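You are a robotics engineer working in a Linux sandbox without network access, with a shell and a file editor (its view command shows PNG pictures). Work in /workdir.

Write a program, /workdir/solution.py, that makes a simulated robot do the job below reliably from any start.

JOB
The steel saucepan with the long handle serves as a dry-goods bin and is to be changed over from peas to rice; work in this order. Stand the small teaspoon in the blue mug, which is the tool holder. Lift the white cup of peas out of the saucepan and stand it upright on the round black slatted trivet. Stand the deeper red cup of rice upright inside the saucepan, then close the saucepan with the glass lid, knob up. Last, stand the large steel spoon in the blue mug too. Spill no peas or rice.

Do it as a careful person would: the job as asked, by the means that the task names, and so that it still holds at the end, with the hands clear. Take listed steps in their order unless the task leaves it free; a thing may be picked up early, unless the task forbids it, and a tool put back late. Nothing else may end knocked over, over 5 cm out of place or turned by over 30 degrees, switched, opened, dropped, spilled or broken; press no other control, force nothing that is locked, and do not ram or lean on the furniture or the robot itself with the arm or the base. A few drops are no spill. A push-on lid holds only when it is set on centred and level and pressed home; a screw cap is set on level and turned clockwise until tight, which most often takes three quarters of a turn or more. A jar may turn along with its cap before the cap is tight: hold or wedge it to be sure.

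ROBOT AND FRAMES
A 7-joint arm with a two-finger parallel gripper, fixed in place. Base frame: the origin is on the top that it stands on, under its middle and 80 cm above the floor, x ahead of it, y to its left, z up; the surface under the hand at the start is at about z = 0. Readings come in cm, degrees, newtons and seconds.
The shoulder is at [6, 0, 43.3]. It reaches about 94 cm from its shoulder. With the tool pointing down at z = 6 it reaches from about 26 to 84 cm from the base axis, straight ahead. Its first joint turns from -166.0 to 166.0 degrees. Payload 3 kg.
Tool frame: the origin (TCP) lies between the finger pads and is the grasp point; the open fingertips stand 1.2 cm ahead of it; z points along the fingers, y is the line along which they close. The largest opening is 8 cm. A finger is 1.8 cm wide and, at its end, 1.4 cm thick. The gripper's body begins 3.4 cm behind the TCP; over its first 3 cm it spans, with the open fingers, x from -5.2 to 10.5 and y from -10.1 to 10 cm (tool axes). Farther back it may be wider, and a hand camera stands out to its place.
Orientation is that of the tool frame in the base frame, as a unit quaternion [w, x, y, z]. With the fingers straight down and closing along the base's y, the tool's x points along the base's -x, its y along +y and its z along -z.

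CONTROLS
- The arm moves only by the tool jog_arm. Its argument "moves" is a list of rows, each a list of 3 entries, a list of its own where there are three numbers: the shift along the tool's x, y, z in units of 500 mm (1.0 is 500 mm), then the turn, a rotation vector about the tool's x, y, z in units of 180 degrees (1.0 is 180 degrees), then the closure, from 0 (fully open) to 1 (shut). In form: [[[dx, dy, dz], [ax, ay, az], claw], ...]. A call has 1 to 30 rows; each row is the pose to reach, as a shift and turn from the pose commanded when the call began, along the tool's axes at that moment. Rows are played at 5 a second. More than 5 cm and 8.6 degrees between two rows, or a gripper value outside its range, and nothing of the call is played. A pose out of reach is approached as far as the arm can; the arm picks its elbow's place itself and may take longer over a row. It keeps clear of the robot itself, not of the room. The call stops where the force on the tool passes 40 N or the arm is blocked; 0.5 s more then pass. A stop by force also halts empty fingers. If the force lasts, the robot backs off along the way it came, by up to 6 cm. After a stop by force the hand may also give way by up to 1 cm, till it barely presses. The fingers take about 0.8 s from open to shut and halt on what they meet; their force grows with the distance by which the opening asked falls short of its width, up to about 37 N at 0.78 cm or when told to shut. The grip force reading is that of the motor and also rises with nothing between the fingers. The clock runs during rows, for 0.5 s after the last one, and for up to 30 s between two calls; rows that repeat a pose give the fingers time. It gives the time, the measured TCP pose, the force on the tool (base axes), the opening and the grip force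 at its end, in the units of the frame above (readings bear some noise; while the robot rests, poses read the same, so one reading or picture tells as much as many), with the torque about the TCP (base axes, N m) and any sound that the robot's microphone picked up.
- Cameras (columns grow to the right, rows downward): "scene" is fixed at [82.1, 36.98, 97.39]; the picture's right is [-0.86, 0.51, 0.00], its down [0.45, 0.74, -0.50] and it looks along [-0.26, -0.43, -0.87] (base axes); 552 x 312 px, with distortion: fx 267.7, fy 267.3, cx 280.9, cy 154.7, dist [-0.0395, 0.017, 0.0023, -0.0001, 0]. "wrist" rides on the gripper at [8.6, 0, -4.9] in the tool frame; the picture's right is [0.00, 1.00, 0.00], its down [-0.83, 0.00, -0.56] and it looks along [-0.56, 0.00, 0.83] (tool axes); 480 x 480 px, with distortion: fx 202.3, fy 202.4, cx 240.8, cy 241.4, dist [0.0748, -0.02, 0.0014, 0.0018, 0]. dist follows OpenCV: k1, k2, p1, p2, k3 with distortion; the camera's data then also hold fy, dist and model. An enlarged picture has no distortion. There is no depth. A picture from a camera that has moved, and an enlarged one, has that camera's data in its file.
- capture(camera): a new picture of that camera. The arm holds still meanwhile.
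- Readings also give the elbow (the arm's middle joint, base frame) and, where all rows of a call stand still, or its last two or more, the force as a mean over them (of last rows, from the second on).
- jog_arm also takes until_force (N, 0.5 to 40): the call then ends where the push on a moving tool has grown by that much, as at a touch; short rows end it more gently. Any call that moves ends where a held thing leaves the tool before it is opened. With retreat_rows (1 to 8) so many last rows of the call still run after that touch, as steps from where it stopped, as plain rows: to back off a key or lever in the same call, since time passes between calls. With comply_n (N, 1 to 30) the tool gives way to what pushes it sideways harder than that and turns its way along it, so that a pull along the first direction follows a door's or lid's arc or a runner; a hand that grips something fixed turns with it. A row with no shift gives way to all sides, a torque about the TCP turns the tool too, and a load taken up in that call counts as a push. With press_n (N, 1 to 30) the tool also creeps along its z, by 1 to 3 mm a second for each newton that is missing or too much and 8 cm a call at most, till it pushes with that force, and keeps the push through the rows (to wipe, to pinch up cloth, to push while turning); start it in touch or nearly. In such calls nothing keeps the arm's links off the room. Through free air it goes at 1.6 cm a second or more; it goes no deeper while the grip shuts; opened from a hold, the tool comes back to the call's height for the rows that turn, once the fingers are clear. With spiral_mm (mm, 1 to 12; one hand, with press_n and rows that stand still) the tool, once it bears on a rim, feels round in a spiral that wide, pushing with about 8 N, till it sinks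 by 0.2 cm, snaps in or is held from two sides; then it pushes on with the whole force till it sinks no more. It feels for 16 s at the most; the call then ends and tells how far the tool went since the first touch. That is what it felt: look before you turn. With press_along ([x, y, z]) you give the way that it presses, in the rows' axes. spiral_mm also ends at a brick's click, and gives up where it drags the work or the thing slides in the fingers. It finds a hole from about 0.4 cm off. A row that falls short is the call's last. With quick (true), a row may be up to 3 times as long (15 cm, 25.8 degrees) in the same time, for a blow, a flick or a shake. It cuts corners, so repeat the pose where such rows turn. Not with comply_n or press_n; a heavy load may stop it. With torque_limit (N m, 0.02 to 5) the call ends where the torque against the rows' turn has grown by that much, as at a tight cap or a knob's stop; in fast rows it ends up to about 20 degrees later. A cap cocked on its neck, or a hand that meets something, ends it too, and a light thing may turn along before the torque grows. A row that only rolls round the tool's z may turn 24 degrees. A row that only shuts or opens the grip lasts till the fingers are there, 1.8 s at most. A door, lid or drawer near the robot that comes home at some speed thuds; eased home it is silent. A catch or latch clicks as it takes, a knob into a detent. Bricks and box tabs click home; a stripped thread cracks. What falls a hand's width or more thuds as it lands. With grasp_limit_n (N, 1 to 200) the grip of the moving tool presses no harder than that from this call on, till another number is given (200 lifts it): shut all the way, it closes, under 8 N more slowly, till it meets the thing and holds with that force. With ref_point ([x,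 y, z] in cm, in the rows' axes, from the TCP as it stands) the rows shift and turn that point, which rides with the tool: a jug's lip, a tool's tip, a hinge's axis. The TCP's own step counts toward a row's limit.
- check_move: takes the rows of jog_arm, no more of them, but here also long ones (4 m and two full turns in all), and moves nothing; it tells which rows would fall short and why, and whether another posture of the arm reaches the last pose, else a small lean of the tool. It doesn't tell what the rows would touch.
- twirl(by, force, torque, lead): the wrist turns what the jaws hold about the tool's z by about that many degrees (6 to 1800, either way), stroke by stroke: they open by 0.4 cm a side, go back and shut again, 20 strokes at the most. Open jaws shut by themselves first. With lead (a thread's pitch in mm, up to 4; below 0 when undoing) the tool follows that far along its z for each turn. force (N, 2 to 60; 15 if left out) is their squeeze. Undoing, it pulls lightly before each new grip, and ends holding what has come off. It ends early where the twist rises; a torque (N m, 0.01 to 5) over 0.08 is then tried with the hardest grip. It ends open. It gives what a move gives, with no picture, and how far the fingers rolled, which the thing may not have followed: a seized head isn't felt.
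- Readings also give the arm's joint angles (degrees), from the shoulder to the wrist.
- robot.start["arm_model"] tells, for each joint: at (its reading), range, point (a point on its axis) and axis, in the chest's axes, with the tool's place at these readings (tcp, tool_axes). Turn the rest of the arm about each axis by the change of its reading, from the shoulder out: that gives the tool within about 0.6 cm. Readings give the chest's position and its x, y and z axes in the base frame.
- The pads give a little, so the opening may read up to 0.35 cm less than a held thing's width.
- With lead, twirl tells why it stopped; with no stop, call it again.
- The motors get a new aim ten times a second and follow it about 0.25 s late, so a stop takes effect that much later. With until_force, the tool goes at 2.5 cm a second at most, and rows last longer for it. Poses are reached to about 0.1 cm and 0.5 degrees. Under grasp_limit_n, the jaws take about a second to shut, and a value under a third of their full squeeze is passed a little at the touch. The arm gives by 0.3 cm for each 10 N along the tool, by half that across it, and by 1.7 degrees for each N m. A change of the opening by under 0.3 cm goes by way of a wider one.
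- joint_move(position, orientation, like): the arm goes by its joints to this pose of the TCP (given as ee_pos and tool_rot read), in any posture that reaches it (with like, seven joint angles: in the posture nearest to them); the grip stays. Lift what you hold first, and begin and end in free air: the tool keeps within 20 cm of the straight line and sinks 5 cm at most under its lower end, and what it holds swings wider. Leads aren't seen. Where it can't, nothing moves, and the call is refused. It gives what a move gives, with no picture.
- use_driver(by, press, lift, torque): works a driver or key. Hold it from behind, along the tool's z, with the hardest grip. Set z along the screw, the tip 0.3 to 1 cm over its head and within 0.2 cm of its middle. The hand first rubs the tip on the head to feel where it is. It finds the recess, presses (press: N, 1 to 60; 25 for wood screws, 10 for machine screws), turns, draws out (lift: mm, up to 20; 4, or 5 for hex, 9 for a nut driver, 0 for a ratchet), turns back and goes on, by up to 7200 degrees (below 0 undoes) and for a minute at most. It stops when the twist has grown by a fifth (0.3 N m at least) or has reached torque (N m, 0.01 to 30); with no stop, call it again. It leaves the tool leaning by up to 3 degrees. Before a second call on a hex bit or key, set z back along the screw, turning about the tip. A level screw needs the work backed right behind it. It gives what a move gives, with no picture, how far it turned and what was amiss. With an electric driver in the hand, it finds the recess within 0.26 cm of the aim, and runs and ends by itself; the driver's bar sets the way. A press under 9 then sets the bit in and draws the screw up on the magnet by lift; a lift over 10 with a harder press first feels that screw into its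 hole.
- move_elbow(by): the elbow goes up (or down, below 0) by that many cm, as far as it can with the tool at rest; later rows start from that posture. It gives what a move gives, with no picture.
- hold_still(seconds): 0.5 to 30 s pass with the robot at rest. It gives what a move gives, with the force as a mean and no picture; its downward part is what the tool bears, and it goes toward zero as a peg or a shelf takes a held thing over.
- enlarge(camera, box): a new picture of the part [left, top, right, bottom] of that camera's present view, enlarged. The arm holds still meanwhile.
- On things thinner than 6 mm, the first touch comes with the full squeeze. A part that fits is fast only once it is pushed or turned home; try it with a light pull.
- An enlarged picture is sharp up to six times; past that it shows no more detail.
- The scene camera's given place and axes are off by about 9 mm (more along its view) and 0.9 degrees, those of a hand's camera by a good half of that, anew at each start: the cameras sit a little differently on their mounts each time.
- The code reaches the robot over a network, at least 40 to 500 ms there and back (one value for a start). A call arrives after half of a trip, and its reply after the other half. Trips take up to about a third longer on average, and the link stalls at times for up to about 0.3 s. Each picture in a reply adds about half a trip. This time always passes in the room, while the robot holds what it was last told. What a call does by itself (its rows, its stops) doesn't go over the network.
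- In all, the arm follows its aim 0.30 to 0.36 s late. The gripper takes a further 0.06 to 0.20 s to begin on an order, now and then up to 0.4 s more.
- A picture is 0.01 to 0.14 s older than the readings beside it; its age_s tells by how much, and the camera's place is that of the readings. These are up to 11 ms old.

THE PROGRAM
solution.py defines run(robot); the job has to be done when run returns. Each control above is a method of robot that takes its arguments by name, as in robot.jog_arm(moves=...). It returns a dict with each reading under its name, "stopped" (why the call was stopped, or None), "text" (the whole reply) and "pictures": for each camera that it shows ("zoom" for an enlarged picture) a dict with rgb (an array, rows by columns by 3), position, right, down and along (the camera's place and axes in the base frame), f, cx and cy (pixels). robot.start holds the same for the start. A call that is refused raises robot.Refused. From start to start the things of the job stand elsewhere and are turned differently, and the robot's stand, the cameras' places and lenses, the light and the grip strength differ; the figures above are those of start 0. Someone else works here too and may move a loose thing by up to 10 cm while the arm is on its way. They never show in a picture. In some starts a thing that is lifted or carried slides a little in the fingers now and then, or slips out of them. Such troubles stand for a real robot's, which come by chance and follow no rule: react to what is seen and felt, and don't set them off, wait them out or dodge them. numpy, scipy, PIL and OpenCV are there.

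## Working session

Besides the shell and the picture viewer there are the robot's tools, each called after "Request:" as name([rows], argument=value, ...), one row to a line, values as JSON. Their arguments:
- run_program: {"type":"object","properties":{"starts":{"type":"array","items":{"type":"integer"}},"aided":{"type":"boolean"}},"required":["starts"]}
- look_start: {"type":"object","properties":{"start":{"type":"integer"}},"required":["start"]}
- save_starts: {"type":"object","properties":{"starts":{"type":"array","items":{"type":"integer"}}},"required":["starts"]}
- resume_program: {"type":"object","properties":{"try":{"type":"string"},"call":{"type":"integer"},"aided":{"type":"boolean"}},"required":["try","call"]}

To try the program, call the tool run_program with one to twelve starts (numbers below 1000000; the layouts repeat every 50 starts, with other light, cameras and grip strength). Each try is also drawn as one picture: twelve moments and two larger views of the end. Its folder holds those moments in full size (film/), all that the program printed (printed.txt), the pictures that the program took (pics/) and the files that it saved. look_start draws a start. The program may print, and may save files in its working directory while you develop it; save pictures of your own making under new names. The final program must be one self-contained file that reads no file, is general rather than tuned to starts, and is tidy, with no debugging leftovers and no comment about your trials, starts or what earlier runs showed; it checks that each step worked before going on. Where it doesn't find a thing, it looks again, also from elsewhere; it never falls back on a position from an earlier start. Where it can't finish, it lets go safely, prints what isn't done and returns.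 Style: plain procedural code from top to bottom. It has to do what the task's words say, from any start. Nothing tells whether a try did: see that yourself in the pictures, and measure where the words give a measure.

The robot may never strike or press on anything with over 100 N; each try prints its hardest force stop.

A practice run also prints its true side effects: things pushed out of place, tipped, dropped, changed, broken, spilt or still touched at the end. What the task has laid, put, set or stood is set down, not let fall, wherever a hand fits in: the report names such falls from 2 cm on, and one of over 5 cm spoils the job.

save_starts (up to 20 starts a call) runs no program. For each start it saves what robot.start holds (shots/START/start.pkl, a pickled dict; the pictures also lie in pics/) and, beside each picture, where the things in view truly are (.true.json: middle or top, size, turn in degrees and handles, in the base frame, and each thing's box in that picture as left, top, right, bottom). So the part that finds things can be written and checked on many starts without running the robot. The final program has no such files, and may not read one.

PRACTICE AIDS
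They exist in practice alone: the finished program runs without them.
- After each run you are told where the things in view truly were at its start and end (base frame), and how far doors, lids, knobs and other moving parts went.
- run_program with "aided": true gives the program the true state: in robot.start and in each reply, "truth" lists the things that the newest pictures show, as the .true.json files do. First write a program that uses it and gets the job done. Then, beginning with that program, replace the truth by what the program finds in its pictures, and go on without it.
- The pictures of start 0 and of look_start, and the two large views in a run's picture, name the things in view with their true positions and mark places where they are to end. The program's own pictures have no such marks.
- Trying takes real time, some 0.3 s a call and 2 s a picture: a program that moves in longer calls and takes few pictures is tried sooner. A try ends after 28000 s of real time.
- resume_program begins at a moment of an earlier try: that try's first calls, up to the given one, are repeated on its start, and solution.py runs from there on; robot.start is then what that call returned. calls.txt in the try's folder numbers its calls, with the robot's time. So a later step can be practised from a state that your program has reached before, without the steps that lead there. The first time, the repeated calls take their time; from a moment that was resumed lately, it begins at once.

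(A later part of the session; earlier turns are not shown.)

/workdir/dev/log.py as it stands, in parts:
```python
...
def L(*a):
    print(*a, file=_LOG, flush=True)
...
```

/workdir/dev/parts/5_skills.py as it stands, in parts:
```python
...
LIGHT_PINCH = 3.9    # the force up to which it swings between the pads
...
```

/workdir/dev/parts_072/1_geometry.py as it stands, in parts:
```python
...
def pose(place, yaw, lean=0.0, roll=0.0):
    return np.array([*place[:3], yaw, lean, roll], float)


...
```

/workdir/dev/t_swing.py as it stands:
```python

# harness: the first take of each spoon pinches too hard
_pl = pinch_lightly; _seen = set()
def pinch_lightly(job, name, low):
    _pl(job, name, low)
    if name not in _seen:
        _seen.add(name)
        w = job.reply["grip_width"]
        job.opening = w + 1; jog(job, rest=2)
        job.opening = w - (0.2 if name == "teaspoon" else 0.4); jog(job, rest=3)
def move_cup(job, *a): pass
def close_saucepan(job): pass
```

```bash
cd /workdir
cat > dev/c.sh <<'E'
#!/bin/bash
sed 's/the commanded pose.*got//; s/(the readings.*one//; s/the commanded pose is now the measured one//; s/the force on the tool changed by as much as was asked//' | grep -v "capture$\|move_elbow$\|overlook" | cut -c1-${1:-200}
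E
chmod +x dev/c.sh; for s in 55 57 65 61; do echo == $s; grep -B1 -A1 "has_swung\|lay_flat" runs/073_start$s/log.txt | grep "has_swung\|jog<lay_flat\|[0-9] lay_flat\|take_spoon<" | dev/c.sh 190; done
```

```text
== 55
224 take_spoon<stand_spoon  [80.39, -3.78, 12.52] F [-1.0, 0.4, 0.1] w 0.77 f25.6     teaspoon([81.7,-2.3,7.8],48.0,59)
226 has_swung<take_spoon  [78.2, -6.16, 13.44] F [0.7, -0.3, -0.4] w 0.77 f25.4     teaspoon([78.7,-5.6,8.4],48.0,73)
227 touch<has_swung {'until_force': 1.5} [78.24, -6.1, 11.65] F [-0.3, 0.0, 1.0] w 0.77 f25.2  stopped in row 11: ;    teaspoon([78.7,-5.6,6.6],49.0,73)
228 has_swung<take_spoon  [78.27, -6.0, 13.31] F [0.7, -0.2, 0.2] w 0.77 f25.7     teaspoon([78.7,-5.5,8.3],49.0,74)
264 take_spoon<stand_spoon  [75.0, 0.05, 15.73] F [-0.6, -0.9, -0.7] w 1.05      spoon([69.7,0.0,15.3],-180.0,1)
266 has_swung<take_spoon  [79.69, 0.1, 16.85] F [0.1, 0.0, -1.4] w 1.05      spoon([74.6,0.0,15.0],-180.0,16)
267 touch<has_swung {'until_force': 1.5} [79.52, 0.0, 14.13] F [0.0, -0.9, -1.5] w 1.05      spoon([74.5,-0.1,12.3],-180.0,16)
268 has_swung<take_spoon  [79.49, 0.04, 16.93] F [0.4, 0.4, -0.9] w 1.05      spoon([74.4,0.0,15.1],-180.0,16)
269 take_spoon<stand_spoon  [75.03, 0.09, 13.91] F [0.0, 0.0, -0.7] w 1.05      spoon([69.7,0.0,13.5],-180.0,1)
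270 lay_flat<take_spoon {'until_force': 10} [74.92, 0.0, 1.62] F [-0.1, 0.7, -1.2] w 1.05      spoon([69.6,0.0,1.2],-180.0,1)
297 take_spoon<stand_spoon  [74.82, 0.37, 15.62] F [-0.1, -0.2, 0.5] w 1.03      spoon([72.0,0.4,9.8],179.0,58)
299 has_swung<take_spoon  [79.31, 0.25, 16.95] F [-0.7, 0.9, -0.5] w 1.03      spoon([78.0,0.2,10.6],180.0,73)
300 touch<has_swung {'until_force': 1.5} [79.44, 0.14, 15.26] F [1.2, -0.5, 0.1] w 1.03   stopped in row 11: ;    spoon([78.1,0.1,8.9],180.0,72)
301 has_swung<take_spoon  [79.42, 0.14, 16.94] F [0.9, -0.2, 0.2] w 1.03      spoon([78.1,0.2,10.6],179.0,72)
== 57
53 take_spoon<stand_spoon  [69.89, 8.77, 12.72] F [-0.1, 0.5, 0.2] w 0.77 f25.3     teaspoon([66.5,6.8,12.2],-149.0,0)
55 has_swung<take_spoon  [72.67, 10.37, 13.17] F [-1.3, 0.4, 0.2] w 0.77 f25.0     teaspoon([69.6,8.5,11.6],-149.0,15)
56 touch<has_swung {'until_force': 1.5} [72.78, 10.32, 10.58] F [0.5, 0.3, -1.0] w 0.77 f24.5     teaspoon([69.7,8.4,9.0],-149.0,16)
57 has_swung<take_spoon  [72.61, 10.33, 13.28] F [0.7, 0.5, -0.4] w 0.77 f25.5     teaspoon([69.5,8.5,11.8],-150.0,15)
58 take_spoon<stand_spoon  [70.09, 8.74, 10.64] F [-0.3, -0.2, 0.7] w 0.77 f25.0     teaspoon([66.7,6.7,10.1],-149.0,0)
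59 lay_flat<take_spoon {'until_force': 10} [69.93, 8.78, 1.56] F [-0.3, -0.5, -0.7] w 0.77 f24.3     teaspoon([66.6,6.8,1.0],-149.0,0)
86 take_spoon<stand_spoon  [69.9, 8.81, 12.66] F [0.2, 0.7, 0.3] w 0.79 f24.2     teaspoon([68.0,7.6,7.8],-149.0,57)
88 has_swung<take_spoon  [72.63, 10.43, 13.27] F [0.3, -0.4, 0.3] w 0.79 f24.1     teaspoon([71.9,10.0,8.0],-149.0,72)
89 touch<has_swung {'until_force': 1.5} [72.72, 10.48, 11.85] F [-1.1, -0.3, 0.4] w 0.79 f24.4  stopped in row 10: ;    teaspoon([71.9,10.0,6.6],-148.0,72)
90 has_swung<take_spoon  [72.51, 10.5, 13.26] F [0.1, 0.2, -0.1] w 0.79 f23.7     teaspoon([71.8,10.0,8.0],-148.0,72)
145 take_spoon<stand_spoon  [71.76, -0.12, 15.79] F [-0.6, -0.3, -0.3] w 1.02      spoon([68.3,-0.1,10.5],180.0,51)
147 has_swung<take_spoon  [76.33, -0.15, 16.89] F [0.1, -0.5, 0.0] w 1.02      spoon([74.3,-0.1,10.9],180.0,66)
148 touch<has_swung {'until_force': 1.5} [76.3, -0.15, 14.55] F [0.7, 0.7, 0.3] w 1.02   stopped in row 14: ;    spoon([74.4,-0.1,8.6],179.0,66)
149 has_swung<take_spoon  [76.25, -0.14, 16.95] F [0.3, 0.8, -1.0] w 1.02      spoon([74.3,-0.2,10.9],-180.0,66)
== 65
53 take_spoon<stand_spoon  [51.07, 2.39, 12.71] F [0.0, 0.0, 0.1] w 0.72 f24.2     teaspoon([54.9,2.2,12.2],-4.0,1)
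55 has_swung<take_spoon  [47.83, 2.49, 13.14] F [-0.7, 0.0, 0.2] w 0.72 f24.5     teaspoon([51.4,2.3,11.6],-4.0,15)
56 touch<has_swung {'until_force': 1.5} [48.16, 2.7, 10.56] F [0.2, 0.1, 0.5] w 0.72 f24.6     teaspoon([51.7,2.5,9.1],-4.0,15)
57 has_swung<take_spoon  [47.99, 2.63, 13.45] F [-0.3, -0.5, -0.6] w 0.72 f24.8     teaspoon([51.5,2.5,12.0],-3.0,15)
58 take_spoon<stand_spoon  [50.83, 2.4, 10.49] F [0.4, -1.2, 0.0] w 0.72 f24.5     teaspoon([54.6,2.2,10.0],-4.0,1)
59 lay_flat<take_spoon {'until_force': 10} [51.11, 2.17, 1.61] F [0.7, 0.3, -0.8] w 0.72 f24.3     teaspoon([54.9,2.0,1.1],-4.0,1)
100 take_spoon<stand_spoon  [51.14, 2.31, 12.41] F [-0.1, 0.1, 0.5] w 0.74      teaspoon([53.2,2.2,7.8],-3.0,57)
102 has_swung<take_spoon  [48.12, 2.15, 13.49] F [0.0, -0.2, 0.1] w 0.74      teaspoon([48.9,2.1,8.5],-2.0,73)
103 touch<has_swung {'until_force': 1.5} [48.04, 2.52, 11.58] F [0.9, 0.2, 0.8] w 0.74   stopped in row 12: ;    teaspoon([48.8,2.5,6.6],-2.0,72)
104 has_swung<take_spoon  [48.09, 2.41, 13.34] F [-1.1, -0.3, -0.4] w 0.74      teaspoon([48.9,2.4,8.4],-1.0,72)
147 take_spoon<stand_spoon  [51.49, 9.67, 15.65] F [-0.2, 0.1, -0.5] w 1.04      spoon([56.5,9.0,13.5],-8.0,18)
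149 has_swung<take_spoon  [46.94, 10.2, 17.06] F [0.6, -0.4, 0.2] w 1.04      spoon([51.2,9.6,13.6],-8.0,33)
150 touch<has_swung {'until_force': 1.5} [46.86, 10.33, 14.01] F [0.3, 0.0, -0.6] w 1.04      spoon([51.1,9.8,10.6],-8.0,33)
151 has_swung<take_spoon  [46.91, 10.34, 16.81] F [-0.2, -0.7, -0.3] w 1.04      spoon([51.1,9.8,13.4],-8.0,33)
152 take_spoon<stand_spoon  [51.4, 9.38, 13.72] F [-0.7, -0.5, -0.2] w 1.04      spoon([56.3,8.7,11.4],-8.0,19)
153 lay_flat<take_spoon {'until_force': 10} [51.6, 9.78, 1.64] F [-0.5, 0.3, 0.3] w 1.04      spoon([56.7,9.1,1.1],-8.0,2)
216 take_spoon<stand_spoon  [51.94, 5.9, 15.64] F [0.4, -0.3, -0.5] w 1.06      spoon([54.7,5.6,9.8],-7.0,59)
218 has_swung<take_spoon  [47.43, 6.63, 16.97] F [0.2, 0.7, -0.3] w 1.05      spoon([48.2,6.6,10.6],-6.0,78)
219 touch<has_swung {'until_force': 1.5} [47.67, 6.54, 15.53] F [-0.4, -0.5, -0.2] w 1.05   stopped in row 11: ;    spoon([48.4,6.5,9.2],-6.0,78)
220 has_swung<take_spoon  [47.31, 6.41, 16.89] F [0.3, 0.0, -1.5] w 1.05      spoon([48.0,6.4,10.5],-7.0,78)
== 61
40 take_spoon<stand_spoon  [65.98, 2.74, 12.63] F [0.2, -0.8, -0.8] w 0.76 f14.5     teaspoon([65.9,-1.1,12.0],-92.0,1)
42 has_swung<take_spoon  [66.13, 5.79, 13.36] F [0.4, 0.0, 0.6] w 0.76 f14.2     teaspoon([66.0,2.2,11.8],-92.0,16)
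43 touch<has_swung {'until_force': 1.5} [66.06, 5.87, 10.37] F [0.3, 0.1, 0.4] w 0.76 f14.1     teaspoon([66.0,2.3,8.8],-92.0,16)
44 has_swung<take_spoon  [66.1, 5.82, 13.29] F [1.0, 0.0, 0.1] w 0.76 f13.9     teaspoon([66.0,2.3,11.7],-92.0,16)
45 take_spoon<stand_spoon  [65.89, 2.79, 10.61] F [0.7, -0.2, -0.3] w 0.76 f14.5     teaspoon([65.8,-1.0,10.0],-92.0,2)
46 lay_flat<take_spoon {'until_force': 10} [66.0, 2.65, 1.62] F [0.4, -0.3, -0.1] w 0.76 f14.3     teaspoon([65.9,-1.2,0.9],-92.0,2)
106 take_spoon<stand_spoon  [70.52, 1.87, 12.68] F [-0.1, -0.3, -0.9] w 0.78 f14.3     teaspoon([69.5,0.1,7.9],-120.0,58)
108 has_swung<take_spoon  [72.03, 4.6, 13.32] F [0.9, 0.0, 0.0] w 0.78 f14.6     teaspoon([71.7,4.0,8.1],-119.0,74)
109 touch<has_swung {'until_force': 1.5} [72.05, 4.59, 11.78] F [-0.1, -0.4, -0.6] w 0.78 f14.0  stopped in row 10: ;    teaspoon([71.7,3.9,6.6],-120.0,73)
110 has_swung<take_spoon  [72.01, 4.56, 13.3] F [-0.2, 0.0, 0.7] w 0.78 f14.2     teaspoon([71.6,3.9,8.1],-120.0,73)
163 take_spoon<stand_spoon  [54.93, 0.01, 15.72] F [-0.3, 0.4, -0.5] w 1.08 f21.1     spoon([52.0,-0.1,9.9],-178.0,58)
165 has_swung<take_spoon  [59.62, 0.04, 16.96] F [-0.4, 0.2, -1.0] w 1.08 f21.0     spoon([58.3,0.0,10.5],-179.0,73)
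166 touch<has_swung {'until_force': 1.5} [59.61, 0.01, 15.39] F [-0.4, 0.2, -0.2] w 1.08 f20.8  stopped in row 10: ;    spoon([58.3,0.0,9.0],-180.0,73)
167 has_swung<take_spoon  [59.62, 0.03, 16.95] F [0.8, 0.0, 0.0] w 1.08 f21.3     spoon([58.3,0.0,10.5],-178.0,73)
```

```bash
cd /workdir; sed -n '30,260p' runs/073_start55/log.txt | dev/c.sh 170 | grep -v "travel<line_up\|take_spoon<stand_spoon {" | head -170
```

```text
   * search ('teaspoon', [84.08, 4.97, 0.0, 88.56], 0.45) 1.3s
   * search ('teaspoon', [84.1, 5.65, 1.38, 85.38], 0.41) 1.2s
   * plan_slide [[84.3, 10.0, 2.5, 73.6, 18.0, 0.0], [80.7, 3.8, 2.5, 73.6, 18.0, 0.0]] 1.2s
   * plan_slide_to_pinch [[84.3, 10.0, 2.5, 73.6, 18.0, 0.0], [80.7, 3.8, 2.5, 73.6, 18.0, 0.0]] 1.2s
24 drag<take_spoon {'grasp_limit_n': 200} [84.25, 10.1, 12.48] F [0.3, -0.3, 0.1] w 0.01     
25 lower<drag {'until_force': 5} [84.39, 10.04, 3.93] F [-1.0, 0.0, 0.4] w 0.01 f29.3    
   * search ('teaspoon', [84.08, 4.97, 0.0, 88.2], 0.66) 1.2s
27 touch<drag {'until_force': 2} [84.41, 10.02, 2.42] F [-0.1, 0.3, -0.1] w 0.01 f29.4  stopped in row 12: ;   
28 drag<take_spoon {'press_n': 4} [84.51, 10.09, 2.38] F [0.1, 0.9, 3.8] w 0.01 f29.8     teaspoon([84.2,4.9,0.9],88.0,3)
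29 drag<take_spoon {'press_n': 4} [80.7, 3.76, 2.37] F [0.8, 1.4, 4.2] w 0.01 f29.3     teaspoon([80.4,-1.4,0.9],88.0,3)
30 withdraw<drag  [80.56, 3.7, 5.0] F [0.8, -0.9, 0.9] w 0.01 f29.7     teaspoon([80.2,-1.5,0.7],88.0,0)
31 withdraw<drag  [80.59, 3.55, 13.13] F [0.1, -0.3, 0.5] w 7.98     
   * search ('teaspoon', [76.37, 12.05, 0.0, 349.5], 0.33) 1.3s
   * search ('teaspoon', [89.4, 13.05, 1.38, 8.14], 0.3) 1.3s
34 travel<look_around_for  [81.42, 3.12, 44.05] F [-0.1, -0.1, 0.1] w 7.98     
35 travel<look_around_for  [82.12, 2.0, 43.97] F [-1.0, 0.0, 0.0] w 7.98     
   * search ('teaspoon', [80.25, -1.37, 0.0, 88.18], 0.67) 1.8s
   * search ('teaspoon', [80.22, -1.25, 1.38, 90.06], 0.67) 1.8s
   * plan_pinch [[80.1, -5.2, 1.2, -91.8, 0.0, 0.0]] 1.3s
   * plan_pinch [[80.1, -5.2, 1.2, -91.8, 0.0, 0.0]] 0.8s
   * search ('teaspoon', [80.32, -1.45, 0.0, 88.0], 0.71) 1.2s
   * search ('teaspoon', [80.32, -1.55, 1.38, 87.61], 0.52) 1.2s
   * plan_pinch [[80.2, -5.3, 1.2, -92.0, 0.0, 0.0]] 1.3s
48 lower<take_spoon {'until_force': 5} [80.17, -5.17, 2.37] F [0.4, 0.2, -0.7] w 0.0 f29.4     teaspoon([87.9,3.0,0.7],75.0,18)
   * search ('teaspoon', [88.12, 2.93, 0.0, 73.62], 0.26) 1.1s
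50 back_off  [80.18, -5.23, 8.33] F [0.9, 0.1, 0.0] w 0.0 f28.9    
51 back_off {'grasp_limit_n': 200} [80.14, -5.18, 14.23] F [0.4, 0.4, -0.3] w 8.01     
   * plan_pinch [[80.2, -5.3, 1.2, -92.0, 0.0, 0.0]] 0.1s
   * plan_pinch [[80.2, -5.3, 1.2, -92.0, 0.0, 0.0]] 0.1s
   * search ('teaspoon', [88.12, 3.03, 0.0, 72.5], 0.61) 1.2s
   * search ('teaspoon', [88.47, 3.18, 1.38, 63.48], 0.48) 1.2s
   * plan_pinch None 0.0s
58 travel<look_around_for  [82.27, -1.68, 32.06] F [-0.2, -0.3, -0.8] w 8.01     
59 travel<look_around_for  [86.51, 3.61, 32.12] F [0.6, -1.1, 0.6] w 8.01     
60 travel<look_around_for  [86.91, 4.24, 32.06] F [0.8, -0.2, -0.8] w 8.01     
   * search ('teaspoon', [87.92, 2.95, 0.0, 73.32], 0.59) 2.2s
   * search ('teaspoon', [87.97, 3.2, 1.38, 74.81], 0.6) 1.9s
63 back_off {'grasp_limit_n': 200} [86.91, 4.25, 32.05] F [0.2, -0.3, 0.5] w 8.01     
   * plan_slide [[89.2, 7.7, 2.5, 194.8, -34.0, 0.0], [87.1, 10.3, 2.5, 164.8, -34.0, 0.0]] 0.7s
   * plan_slide_to_pinch [[89.2, 7.7, 2.5, 194.8, -34.0, 0.0], [87.1, 10.3, 2.5, 164.8, -34.0, 0.0]] 0.8s
   * plan_slide [[89.2, 7.7, 2.5, 194.8, -34.0, 0.0], [87.1, 10.3, 2.5, 164.8, -34.0, 0.0]] 0.4s
   * plan_slide_to_pinch [[89.2, 7.7, 2.5, 194.8, -34.0, 0.0], [87.1, 10.3, 2.5, 164.8, -34.0, 0.0]] 0.5s
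   * search ('teaspoon', [87.92, 2.98, 0.0, 73.68], 0.73) 1.3s
   * search ('teaspoon', [87.87, 2.93, 1.38, 75.19], 0.72) 1.2s
   * plan_slide [[89.3, 7.4, 2.5, 193.7, -34.0, 0.0], [87.5, 2.0, 2.5, 163.7, -34.0, 0.0]] 1.3s
   * plan_slide_to_pinch [[89.3, 7.4, 2.5, 193.7, -34.0, 0.0], [87.5, 2.0, 2.5, 163.7, -34.0, 0.0]] 1.4s
71 drag<take_spoon {'grasp_limit_n': 200} [89.31, 7.35, 12.52] F [0.2, 0.2, -0.3] w 0.01 f29.3    
72 lower<drag {'until_force': 5} [89.2, 7.47, 4.06] F [0.3, -0.6, -0.2] w 0.01 f29.7    
   * search ('teaspoon', [87.85, 2.9, 0.0, 72.93], 0.65) 1.3s
74 touch<drag {'until_force': 2} [89.33, 7.47, 2.14] F [0.4, -0.3, -0.8] w 0.01 f29.6  stopped in row 16: ;    teaspoon([87.8,3.0,0.9],74.0,13)
75 drag<take_spoon {'press_n': 4} [89.38, 7.47, 2.1] F [-1.3, 1.1, 5.1] w 0.01 f29.3     teaspoon([88.0,3.0,1.0],74.0,16)
76 drag<take_spoon {'press_n': 4} [87.52, 2.01, 2.12] F [-1.2, 0.9, 4.4] w 0.01 f29.1     teaspoon([84.1,-1.3,1.0],46.0,15)
77 withdraw<drag  [87.4, 1.93, 4.85] F [0.0, 0.2, 0.6] w 0.01 f29.4     teaspoon([83.8,-1.3,0.7],45.0,0)
78 withdraw<drag  [87.31, 1.98, 12.73] F [-0.5, 0.3, -0.2] w 7.96     
   * search ('teaspoon', [83.79, -1.23, 0.0, 45.12], 0.76) 1.3s
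   * search ('teaspoon', [83.71, -1.23, 1.38, 46.88], 0.68) 1.3s
   * plan_pinch [[81.1, -3.9, 1.2, 45.1, 0.0, 0.0]] 0.9s
   * plan_pinch [[81.1, -3.9, 1.2, 45.1, 0.0, 0.0]] 0.1s
   * search ('teaspoon', [83.89, -1.13, 0.0, 45.12], 0.59) 1.4s
   * search ('teaspoon', [84.54, -0.46, 1.38, 45.5], 0.48) 1.4s
   * plan_pinch [[81.2, -3.8, 1.2, 45.1, 0.0, 0.0]] 1.1s
89 lower<take_spoon {'until_force': 5} [81.14, -3.9, 2.35] F [-0.4, 0.5, -0.3] w 0.02 f29.2    
   * search ('teaspoon', [76.56, -0.91, 0.0, -1.11], 0.26) 1.5s
91 touch<pinch_lightly {'until_force': 3} [81.2, -3.89, 1.89] F [0.0, -0.1, 0.5] w 0.02 f28.8  stopped in row 7: ;    teaspoon([83.9,-1.3,0.7],45.0,2)
92 pinch_lightly<pinch_lightly  [81.22, -3.94, 2.42] F [0.2, -0.7, 0.0] w 0.02 f28.8     teaspoon([83.9,-1.3,0.7],45.0,0)
93 pinch_lightly<pinch_lightly  [81.23, -3.94, 2.41] F [-0.7, -0.1, 0.5] w 2.09     
94 touch<pinch_lightly {'until_force': 2} [81.19, -3.83, 1.22] F [-0.1, 0.1, 0.1] w 2.09   stopped in row 11: ;   
95 pinch_lightly<pinch_lightly  [81.2, -3.83, 1.22] F [-0.3, -0.2, 0.3] w 0.83 f1.7     teaspoon([83.9,-1.2,0.7],44.0,4)
96 pinch_lightly<pinch_lightly  [81.2, -3.83, 1.22] F [0.8, -0.3, 0.6] w 1.85     
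97 pinch_lightly<pinch_lightly  [81.2, -3.83, 1.22] F [0.5, 0.6, -0.5] w 0.92     
98 pinch_lightly<pinch_lightly  [81.2, -3.83, 1.22] F [0.8, -0.1, 0.2] w 1.8     
99 pinch_lightly<pinch_lightly  [81.2, -3.83, 1.22] F [-0.9, 0.8, -0.2] w 0.83 f4.6    
100 pinch_lightly<pinch_lightly  [81.2, -3.83, 1.22] F [0.4, -1.0, -0.2] w 1.8     
101 pinch_lightly<pinch_lightly  [81.2, -3.84, 1.22] F [-0.2, -0.5, -1.6] w 0.89     
102 pinch_lightly<pinch_lightly  [81.2, -3.84, 1.22] F [0.0, -0.9, -0.8] w 1.81     
103 pinch_lightly<pinch_lightly  [81.2, -3.84, 1.22] F [0.5, -0.3, -0.5] w 1.15   stopped in row 3: the held thing left the tool;   
104 pinch_lightly<pinch_lightly  [81.2, -3.84, 1.22] F [0.2, -0.1, -0.9] w 1.72     
105 pinch_lightly<pinch_lightly  [81.2, -3.84, 1.22] F [0.7, 0.0, -0.1] w 0.81 f5.6    
106 pinch_lightly<pinch_lightly  [81.2, -3.84, 1.22] F [0.1, 0.5, 0.1] w 1.71     
107 pinch_lightly<pinch_lightly  [81.2, -3.84, 1.22] F [-1.1, -0.1, 0.2] w 0.77 f23.9    
108 pinch_lightly<pinch_lightly  [81.2, -3.84, 1.22] F [-0.9, 0.5, 0.1] w 1.73     
109 pinch_lightly<pinch_lightly  [81.2, -3.84, 1.22] F [-0.1, -0.5, 0.3] w 0.8 f5.3    
110 pinch_lightly<pinch_lightly  [81.2, -3.84, 1.22] F [-0.2, -0.7, 0.4] w 1.78     
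111 pinch_lightly<pinch_lightly  [81.2, -3.84, 1.22] F [0.9, 0.2, -0.7] w 0.87 f1.5    
112 pinch_lightly<pinch_lightly  [81.2, -3.84, 1.22] F [-0.1, -0.6, -0.8] w 1.84     
113 pinch_lightly<pinch_lightly  [81.2, -3.84, 1.22] F [-0.4, 0.8, -0.3] w 0.82 f4.0    
114 pinch_lightly<pinch_lightly  [81.2, -3.84, 1.22] F [0.6, -0.3, -0.6] w 1.83     
115 pinch_lightly<pinch_lightly  [81.2, -3.84, 1.22] F [-0.2, -0.3, -0.2] w 0.85 f0.9    
116 pinch_lightly<pinch_lightly  [81.2, -3.84, 1.22] F [-0.7, 0.0, -0.3] w 1.84     
117 pinch_lightly<pinch_lightly  [81.21, -3.84, 1.22] F [-0.6, -1.4, 0.1] w 0.82 f4.0    
118 pinch_lightly<pinch_lightly  [81.2, -3.84, 1.22] F [0.1, 0.5, 0.2] w 1.8     
119 pinch_lightly<pinch_lightly  [81.21, -3.84, 1.22] F [-0.8, 0.0, -0.4] w 0.89     
120 pinch_lightly<pinch_lightly  [81.21, -3.84, 1.22] F [-0.5, -0.3, 0.0] w 1.75     
121 pinch_lightly<pinch_lightly  [81.21, -3.84, 1.22] F [-0.3, 0.3, -0.2] w 1.13   stopped in row 3: the held thing left the tool;   
122 pinch_lightly<pinch_lightly  [81.21, -3.83, 1.22] F [-1.0, 0.7, 0.0] w 1.71     
123 release<pinch_lightly {'grasp_limit_n': 200} [81.21, -3.83, 1.22] F [0.5, 0.3, -0.6] w 2.01     
124 back_off  [81.26, -3.79, 7.19] F [-0.5, 0.1, 0.1] w 2.01     
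125 back_off {'grasp_limit_n': 200} [81.27, -3.77, 13.11] F [-0.6, 0.2, 0.2] w 8.01     
126 travel<review  [52.45, -5.1, 43.16] F [-0.2, 0.2, -0.2] w 8.01     
127 travel<review  [49.81, -4.95, 43.08] F [0.4, 0.4, -0.4] w 8.01     
   * search ('rice cup', [49.42, -26.16, 0.0, 0.0], 0.73) 0.1s
   * search ('pea cup', [66.96, -18.84, 0.5, 0.0], 0.77) 0.1s
   * search ('mug', [84.92, -20.9, 0.0, 272.0], 0.73) 0.1s
   * search ('saucepan', [66.98, -18.93, 0.0, 0.0], 0.8) 0.1s
   * search ('lid', [115.28, 2.91, 0.0, 0.0], 0.73) 0.1s
   * search ('trivet', [33.85, -7.55, 0.0, 0.0], 0.62) 0.1s
   * search ('large spoon', [69.73, 0.1, 0.0, 180.56], 0.66) 1.5s
   * search ('teaspoon', [83.86, -1.08, 0.0, 44.93], 0.68) 1.3s
   * plan_pinch [[81.2, -3.8, 1.2, 44.9, 0.0, 0.0]] 1.1s
   * plan_pinch [[81.2, -3.8, 1.2, 44.9, 0.0, 0.0]] 0.2s
   * search ('teaspoon', [83.84, -1.06, 0.0, 45.0], 0.6) 1.2s
   * search ('teaspoon', [84.61, -0.28, 1.38, 45.75], 0.46) 1.2s
   * plan_pinch [[81.1, -3.8, 1.2, 45.0, 0.0, 0.0]] 1.0s
148 lower<take_spoon {'until_force': 5} [81.08, -3.76, 2.5] F [-0.5, -0.2, 0.0] w 0.0 f28.1    
   * search ('teaspoon', [93.21, -1.53, 0.0, 17.07], 0.2) 1.2s
150 touch<pinch_lightly {'until_force': 3} [81.23, -3.74, 1.9] F [0.0, -0.1, 0.3] w 0.0 f29.1  stopped in row 7: ;    teaspoon([83.9,-1.2,0.7],46.0,0)
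151 pinch_lightly<pinch_lightly  [81.21, -3.72, 2.43] F [-0.6, -0.7, -0.5] w 0.0 f28.6    
152 pinch_lightly<pinch_lightly  [81.2, -3.73, 2.43] F [0.2, 0.4, 0.3] w 2.1     
153 touch<pinch_lightly {'until_force': 2} [81.11, -3.76, 1.24] F [0.3, -0.1, 0.3] w 2.1   stopped in row 12: ;   
154 pinch_lightly<pinch_lightly  [81.11, -3.77, 1.24] F [-0.6, -0.6, 0.8] w 0.83 f2.5     teaspoon([83.8,-1.1,0.7],44.0,5)
155 pinch_lightly<take_spoon  [81.11, -3.77, 1.24] F [-0.8, 0.0, -1.4] w 1.85     
156 pinch_lightly<take_spoon  [81.11, -3.77, 1.24] F [0.0, 0.4, 0.1] w 0.76 f26.3    
157 take_spoon<stand_spoon  [81.11, -3.8, 10.74] F [0.1, -0.9, 1.3] w 0.76 f26.1     teaspoon([83.8,-1.1,10.2],45.0,5)
158 grip<tighten {'grasp_limit_n': 10} [81.1, -3.8, 10.73] F [0.3, -0.3, 0.5] w 0.76 f26.8    
159 grip<tighten {'grasp_limit_n': 200} [81.1, -3.8, 10.73] F [-0.2, -0.5, 0.0] w 0.76 f26.4    
160 take_spoon<stand_spoon  [81.11, -3.66, 12.73] F [0.8, 0.7, 0.1] w 0.0 f29.8  stopped in row 2: the held thing left the tool;    teaspoon([78.6,-6.7,0.7],45.0,18)
161 back_off  [81.03, -3.57, 18.79] F [1.8, 0.5, 0.2] w 0.0 f29.8    
162 back_off {'grasp_limit_n': 200} [80.95, -3.6, 24.79] F [0.6, 0.1, 1.2] w 7.99     
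   * plan_pinch [[81.1, -3.8, 1.2, 45.0, 0.0, 0.0]] 0.1s
   * plan_pinch [[81.1, -3.8, 1.2, 45.0, 0.0, 0.0]] 0.1s
   * search ('teaspoon', [78.66, -6.68, 0.0, 42.3], 0.47) 1.2s
   * search ('teaspoon', [78.79, -6.46, 1.38, 43.8], 0.54) 1.2s
   * plan_pinch None 0.0s
169 travel<look_around_for  [78.77, -4.72, 33.47] F [0.4, 0.3, -1.1] w 7.99     
   * search ('teaspoon', [78.59, -6.66, 0.0, 43.25], 0.63) 1.8s
   * search ('teaspoon', [78.74, -6.51, 1.38, 44.2], 0.65) 1.7s
172 back_off {'grasp_limit_n': 200} [78.77, -4.73, 33.46] F [0.0, -0.5, -0.4] w 7.99     
   * plan_slide [[82.0, -3.3, 2.2, 44.2, 0.0, 0.0], [82.3, 1.7, 2.2, 74.2, 0.0, 0.0]] 0.8s
   * plan_slide_to_pinch [[82.0, -3.3, 2.2, 44.2, 0.0, 0.0], [82.3, 1.7, 2.2, 74.2, 0.0, 0.0]] 0.8s
   * plan_slide [[82.0, -3.3, 2.2, 44.2, 0.0, 0.0], [82.3, 1.7, 2.2, 74.2, 0.0, 0.0]] 0.7s
   * plan_slide_to_pinch [[82.0, -3.3, 2.2, 44.2, 0.0, 0.0], [82.3, 1.7, 2.2, 74.2, 0.0, 0.0]] 0.8s
   * search ('teaspoon', [78.56, -6.61, 0.0, 43.64], 0.49) 1.2s
   * search ('teaspoon', [78.86, -6.38, 1.38, 43.44], 0.56) 1.2s
   * plan_slide [[82.7, -3.2, 2.5, -1.6, 18.0, 0.0], [87.2, 2.4, 2.5, -1.6, 18.0, 0.0]] 3.8s
   * plan_slide_to_pinch [[82.7, -3.2, 2.5, -1.6, 18.0, 0.0], [87.2, 2.4, 2.5, -1.6, 18.0, 0.0]] 3.9s
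181 drag<take_spoon {'grasp_limit_n': 200} [82.67, -3.19, 12.45] F [0.2, 0.0, 0.5] w 0.03 f27.5    
182 lower<drag {'until_force': 5} [82.73, -3.28, 3.85] F [0.0, 0.4, 0.7] w 0.03 f27.4    
   * search ('teaspoon', [80.01, -6.61, 1.38, 39.82], 0.29) 1.2s
184 touch<drag {'until_force': 2} [82.69, -3.23, 2.13] F [0.8, 0.4, -0.2] w 0.03 f27.0  stopped in row 15: ;    teaspoon([78.6,-6.6,0.9],45.0,13)
185 drag<take_spoon {'press_n': 4} [82.77, -3.22, 2.06] F [0.5, -0.7, 4.8] w 0.03 f27.5     teaspoon([78.7,-6.7,1.0],47.0,16)
186 drag<take_spoon {'press_n': 4} [87.23, 2.3, 2.06] F [-1.1, -1.1, 3.6] w 0.03 f27.2     teaspoon([83.2,-1.2,1.2],47.0,19)
187 withdraw<drag  [87.14, 2.35, 4.9] F [0.7, 0.3, 0.0] w 0.03 f27.0     teaspoon([83.0,-1.1,0.7],47.0,5)
188 withdraw<drag  [86.95, 2.53, 12.8] F [-0.1, 0.4, 0.1] w 7.99     
   * search ('teaspoon', [82.96, -1.02, 0.0, 46.82], 0.68) 1.3s
   * search ('teaspoon', [83.31, -0.57, 1.38, 41.93], 0.5) 1.2s
   * plan_pinch [[80.3, -3.8, 1.2, 46.8, 0.0, 0.0]] 0.9s
   * plan_pinch [[80.3, -3.8, 1.2, 46.8, 0.0, 0.0]] 0.1s
   * search ('teaspoon', [82.99, -1.02, 0.0, 46.88], 0.63) 1.2s
   * search ('teaspoon', [83.64, -0.32, 1.38, 47.62], 0.47) 1.2s
   * plan_pinch [[80.4, -3.8, 1.2, 46.9, 0.0, 0.0]] 1.0s
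198 lower<take_spoon {'until_force': 5} [80.18, -3.86, 2.42] F [0.2, 0.3, 0.0] w 0.0 f20.3    
   * search ('teaspoon', [76.74, -1.04, 0.0, -4.11], 0.29) 1.1s
200 touch<pinch_lightly {'until_force': 3} [80.34, -3.79, 1.87] F [-0.4, 0.1, 1.1] w 0.0 f20.5  stopped in row 7: ;    teaspoon([83.0,-1.1,0.7],47.0,0)
201 pinch_lightly<pinch_lightly  [80.35, -3.82, 2.45] F [-1.1, -1.0, 1.1] w 0.0 f19.7    
```

```bash
cd /workdir; cat > dev/faces.py <<'E'
import glob,re,sys,json,numpy as np
up=[];dn=[]
for d in sorted(glob.glob('runs/0[6-9]*')+glob.glob('runs/1*')):
    try: L=open(d+'/log.txt').read().split('\n')
    except: continue
    T={}
    for i,l in enumerate(L[:-1]):
        for m in re.finditer(r'(teaspoon| spoon)\((\[[^\]]*\]),([-\d.]+),(\d+)\)',l): T[m.group(1).strip()]=(json.loads(m.group(2)),float(m.group(3)),int(m.group(4)))
        a=re.match(r"   \* search \('(teaspoon|large spoon)', (\[.*\]), ([\d.]+)\)",l); b=re.match(r"   \* search \('(teaspoon|large spoon)', (\[.*\]), ([\d.]+)\)",L[i+1])
        if a and b and a.group(1)==b.group(1) and json.loads(a.group(2))[2]==0 and json.loads(b.group(2))[2]>0:
            t=T.get(a.group(1).split()[-1]); sa,sb=float(a.group(3)),float(b.group(3))
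            if t and t[0][2]<2 and max(sa,sb)>.42: (dn if t[2]>90 else up).append((round(sb-sa,2),sa,sb,a.group(1)[:3],d[5:]))
up.sort(); print(len(up),'up; margin>0:',sum(u[0]>0 for u in up),'>.03',sum(u[0]>.03 for u in up),'>.06',sum(u[0]>.06 for u in up)); print(up[-12:]); print(sorted(dn))
E
python3 dev/faces.py; cat dev/t_face.py | head -30
```

```text
835 up; margin>0: 10 >.03 3 >.06 3
[(0.0, 0.67, 0.67, 'tea', '073_start55'), (0.0, 0.72, 0.72, 'tea', '069_start12'), (0.01, 0.52, 0.53, 'lar', '066_start33'), (0.01, 0.53, 0.54, 'lar', '066_start33'), (0.01, 0.59, 0.6, 'tea', '064_start37'), (0.01, 0.59, 0.6, 'tea', '073_start55'), (0.02, 0.5, 0.52, 'lar', '072_start64'), (0.02, 0.54, 0.56, 'lar', '072_start54'), (0.02, 0.63, 0.65, 'tea', '073_start55'), (0.07, 0.47, 0.54, 'tea', '073_start55'), (0.07, 0.49, 0.56, 'tea', '073_start55'), (0.17, 0.42, 0.59, 'lar', '068_start25')]
[(0.06, 0.37, 0.43, 'lar', '063_start27'), (0.06, 0.37, 0.43, 'lar', '063_start27'), (0.06, 0.5, 0.56, 'lar', '063_start27'), (0.07, 0.49, 0.56, 'lar', '063_start27'), (0.07, 0.51, 0.58, 'lar', '063_start27'), (0.09, 0.35, 0.44, 'lar', '063_start27'), (0.09, 0.48, 0.57, 'lar', '063_start27'), (0.09, 0.5, 0.59, 'lar', '063_start27'), (0.09, 0.5, 0.59, 'lar', '063_start27'), (0.09, 0.52, 0.61, 'lar', '063_start27'), (0.09, 0.52, 0.61, 'lar', '063_start27'), (0.1, 0.5, 0.6, 'lar', '063_start27'), (0.1, 0.51, 0.61, 'lar', '063_start27'), (0.1, 0.54, 0.64, 'lar', '063_start27'), (0.11, 0.48, 0.59, 'lar', '063_start27')]
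import sys,re,glob,json; sys.path.insert(0,'/workdir/dev')
from offline import *
from PIL import Image
def pic(f):
    j=json.load(open(f[:-4]+'.json')); d={k:np.array(v) if isinstance(v,list) else v for k,v in j.items()}; d['rgb']=np.array(Image.open(f).convert('RGB')); return d
for run in sys.argv[1:]:
    d='/workdir/runs/'+run; log=open(d+'/log.txt').read().split('\n')
    caps=[int(l.split()[0]) for l in open(d+'/calls.txt') if 'capture' in l]
    files=sorted(glob.glob(d+'/pics/*_wrist.png'),key=lambda f:int(re.findall(r'(\d+)_wrist',f)[0]))[1:]
    T={}; k=-1; mount=None; done=set(); n=0
    for l in log:
        if re.match(r'\d+ capture',l): k+=1
        m=re.search(r'read_survey \(\[.*?\], (\[.*?\])',l)
        if m: mount=np.array(eval(m.group(1)))
        for m in re.finditer(r' (teaspoon|spoon)\(\[([-\d.]+),([-\d.]+),([-\d.]+)\],([-\d.]+),(\d+)',l): T['large spoon' if m.group(1)=='spoon' else 'teaspoon']=list(map(float,m.groups()[1:]))
        m=re.search(r"search \('(teaspoon|large spoon)'",l)
        if m and mount is not None and (k,m.group(1)) not in done:
            name=m.group(1); done.add((k,name)); t=T.get(name)
            if not t or t[2]>1.5: continue
            v=read_view(pic(files[k]),mount); out=[]; s=SPOON_SCALE[name]
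            for foot in (0,1.86*s):
                M['OUTLINES'][name]=[SPOON_EDGE*s@(np.array([[1,0,-.06],[0,-1,0],[0,0,-1]]) if foot else np.eye(3))]
                sp,sc=search([v],name,np.r_[t[:2],foot,0],3); out.append('%.2f e%.1f %3.0f'%(sc,span(sp[:2]-t[:2]),wrap(sp[3]-t[3])))
            n+=1
            if t[4]>90 or n%3==0: print(run,k,name[:3],'DOWN' if t[4]>90 else 'up  ','camz %2.0f'%v.place[2],' | '.join(out),flush=True)
```

```bash
cd /workdir; wc -l dev/parts/*.py
```

```text
  125 dev/parts/1_geometry.py
  166 dev/parts/2_vision.py
  244 dev/parts/3_arm.py
  193 dev/parts/4_find.py
  455 dev/parts/5_skills.py
  148 dev/parts/6_walk.py
   93 dev/parts/7_run.py
 1424 total
```

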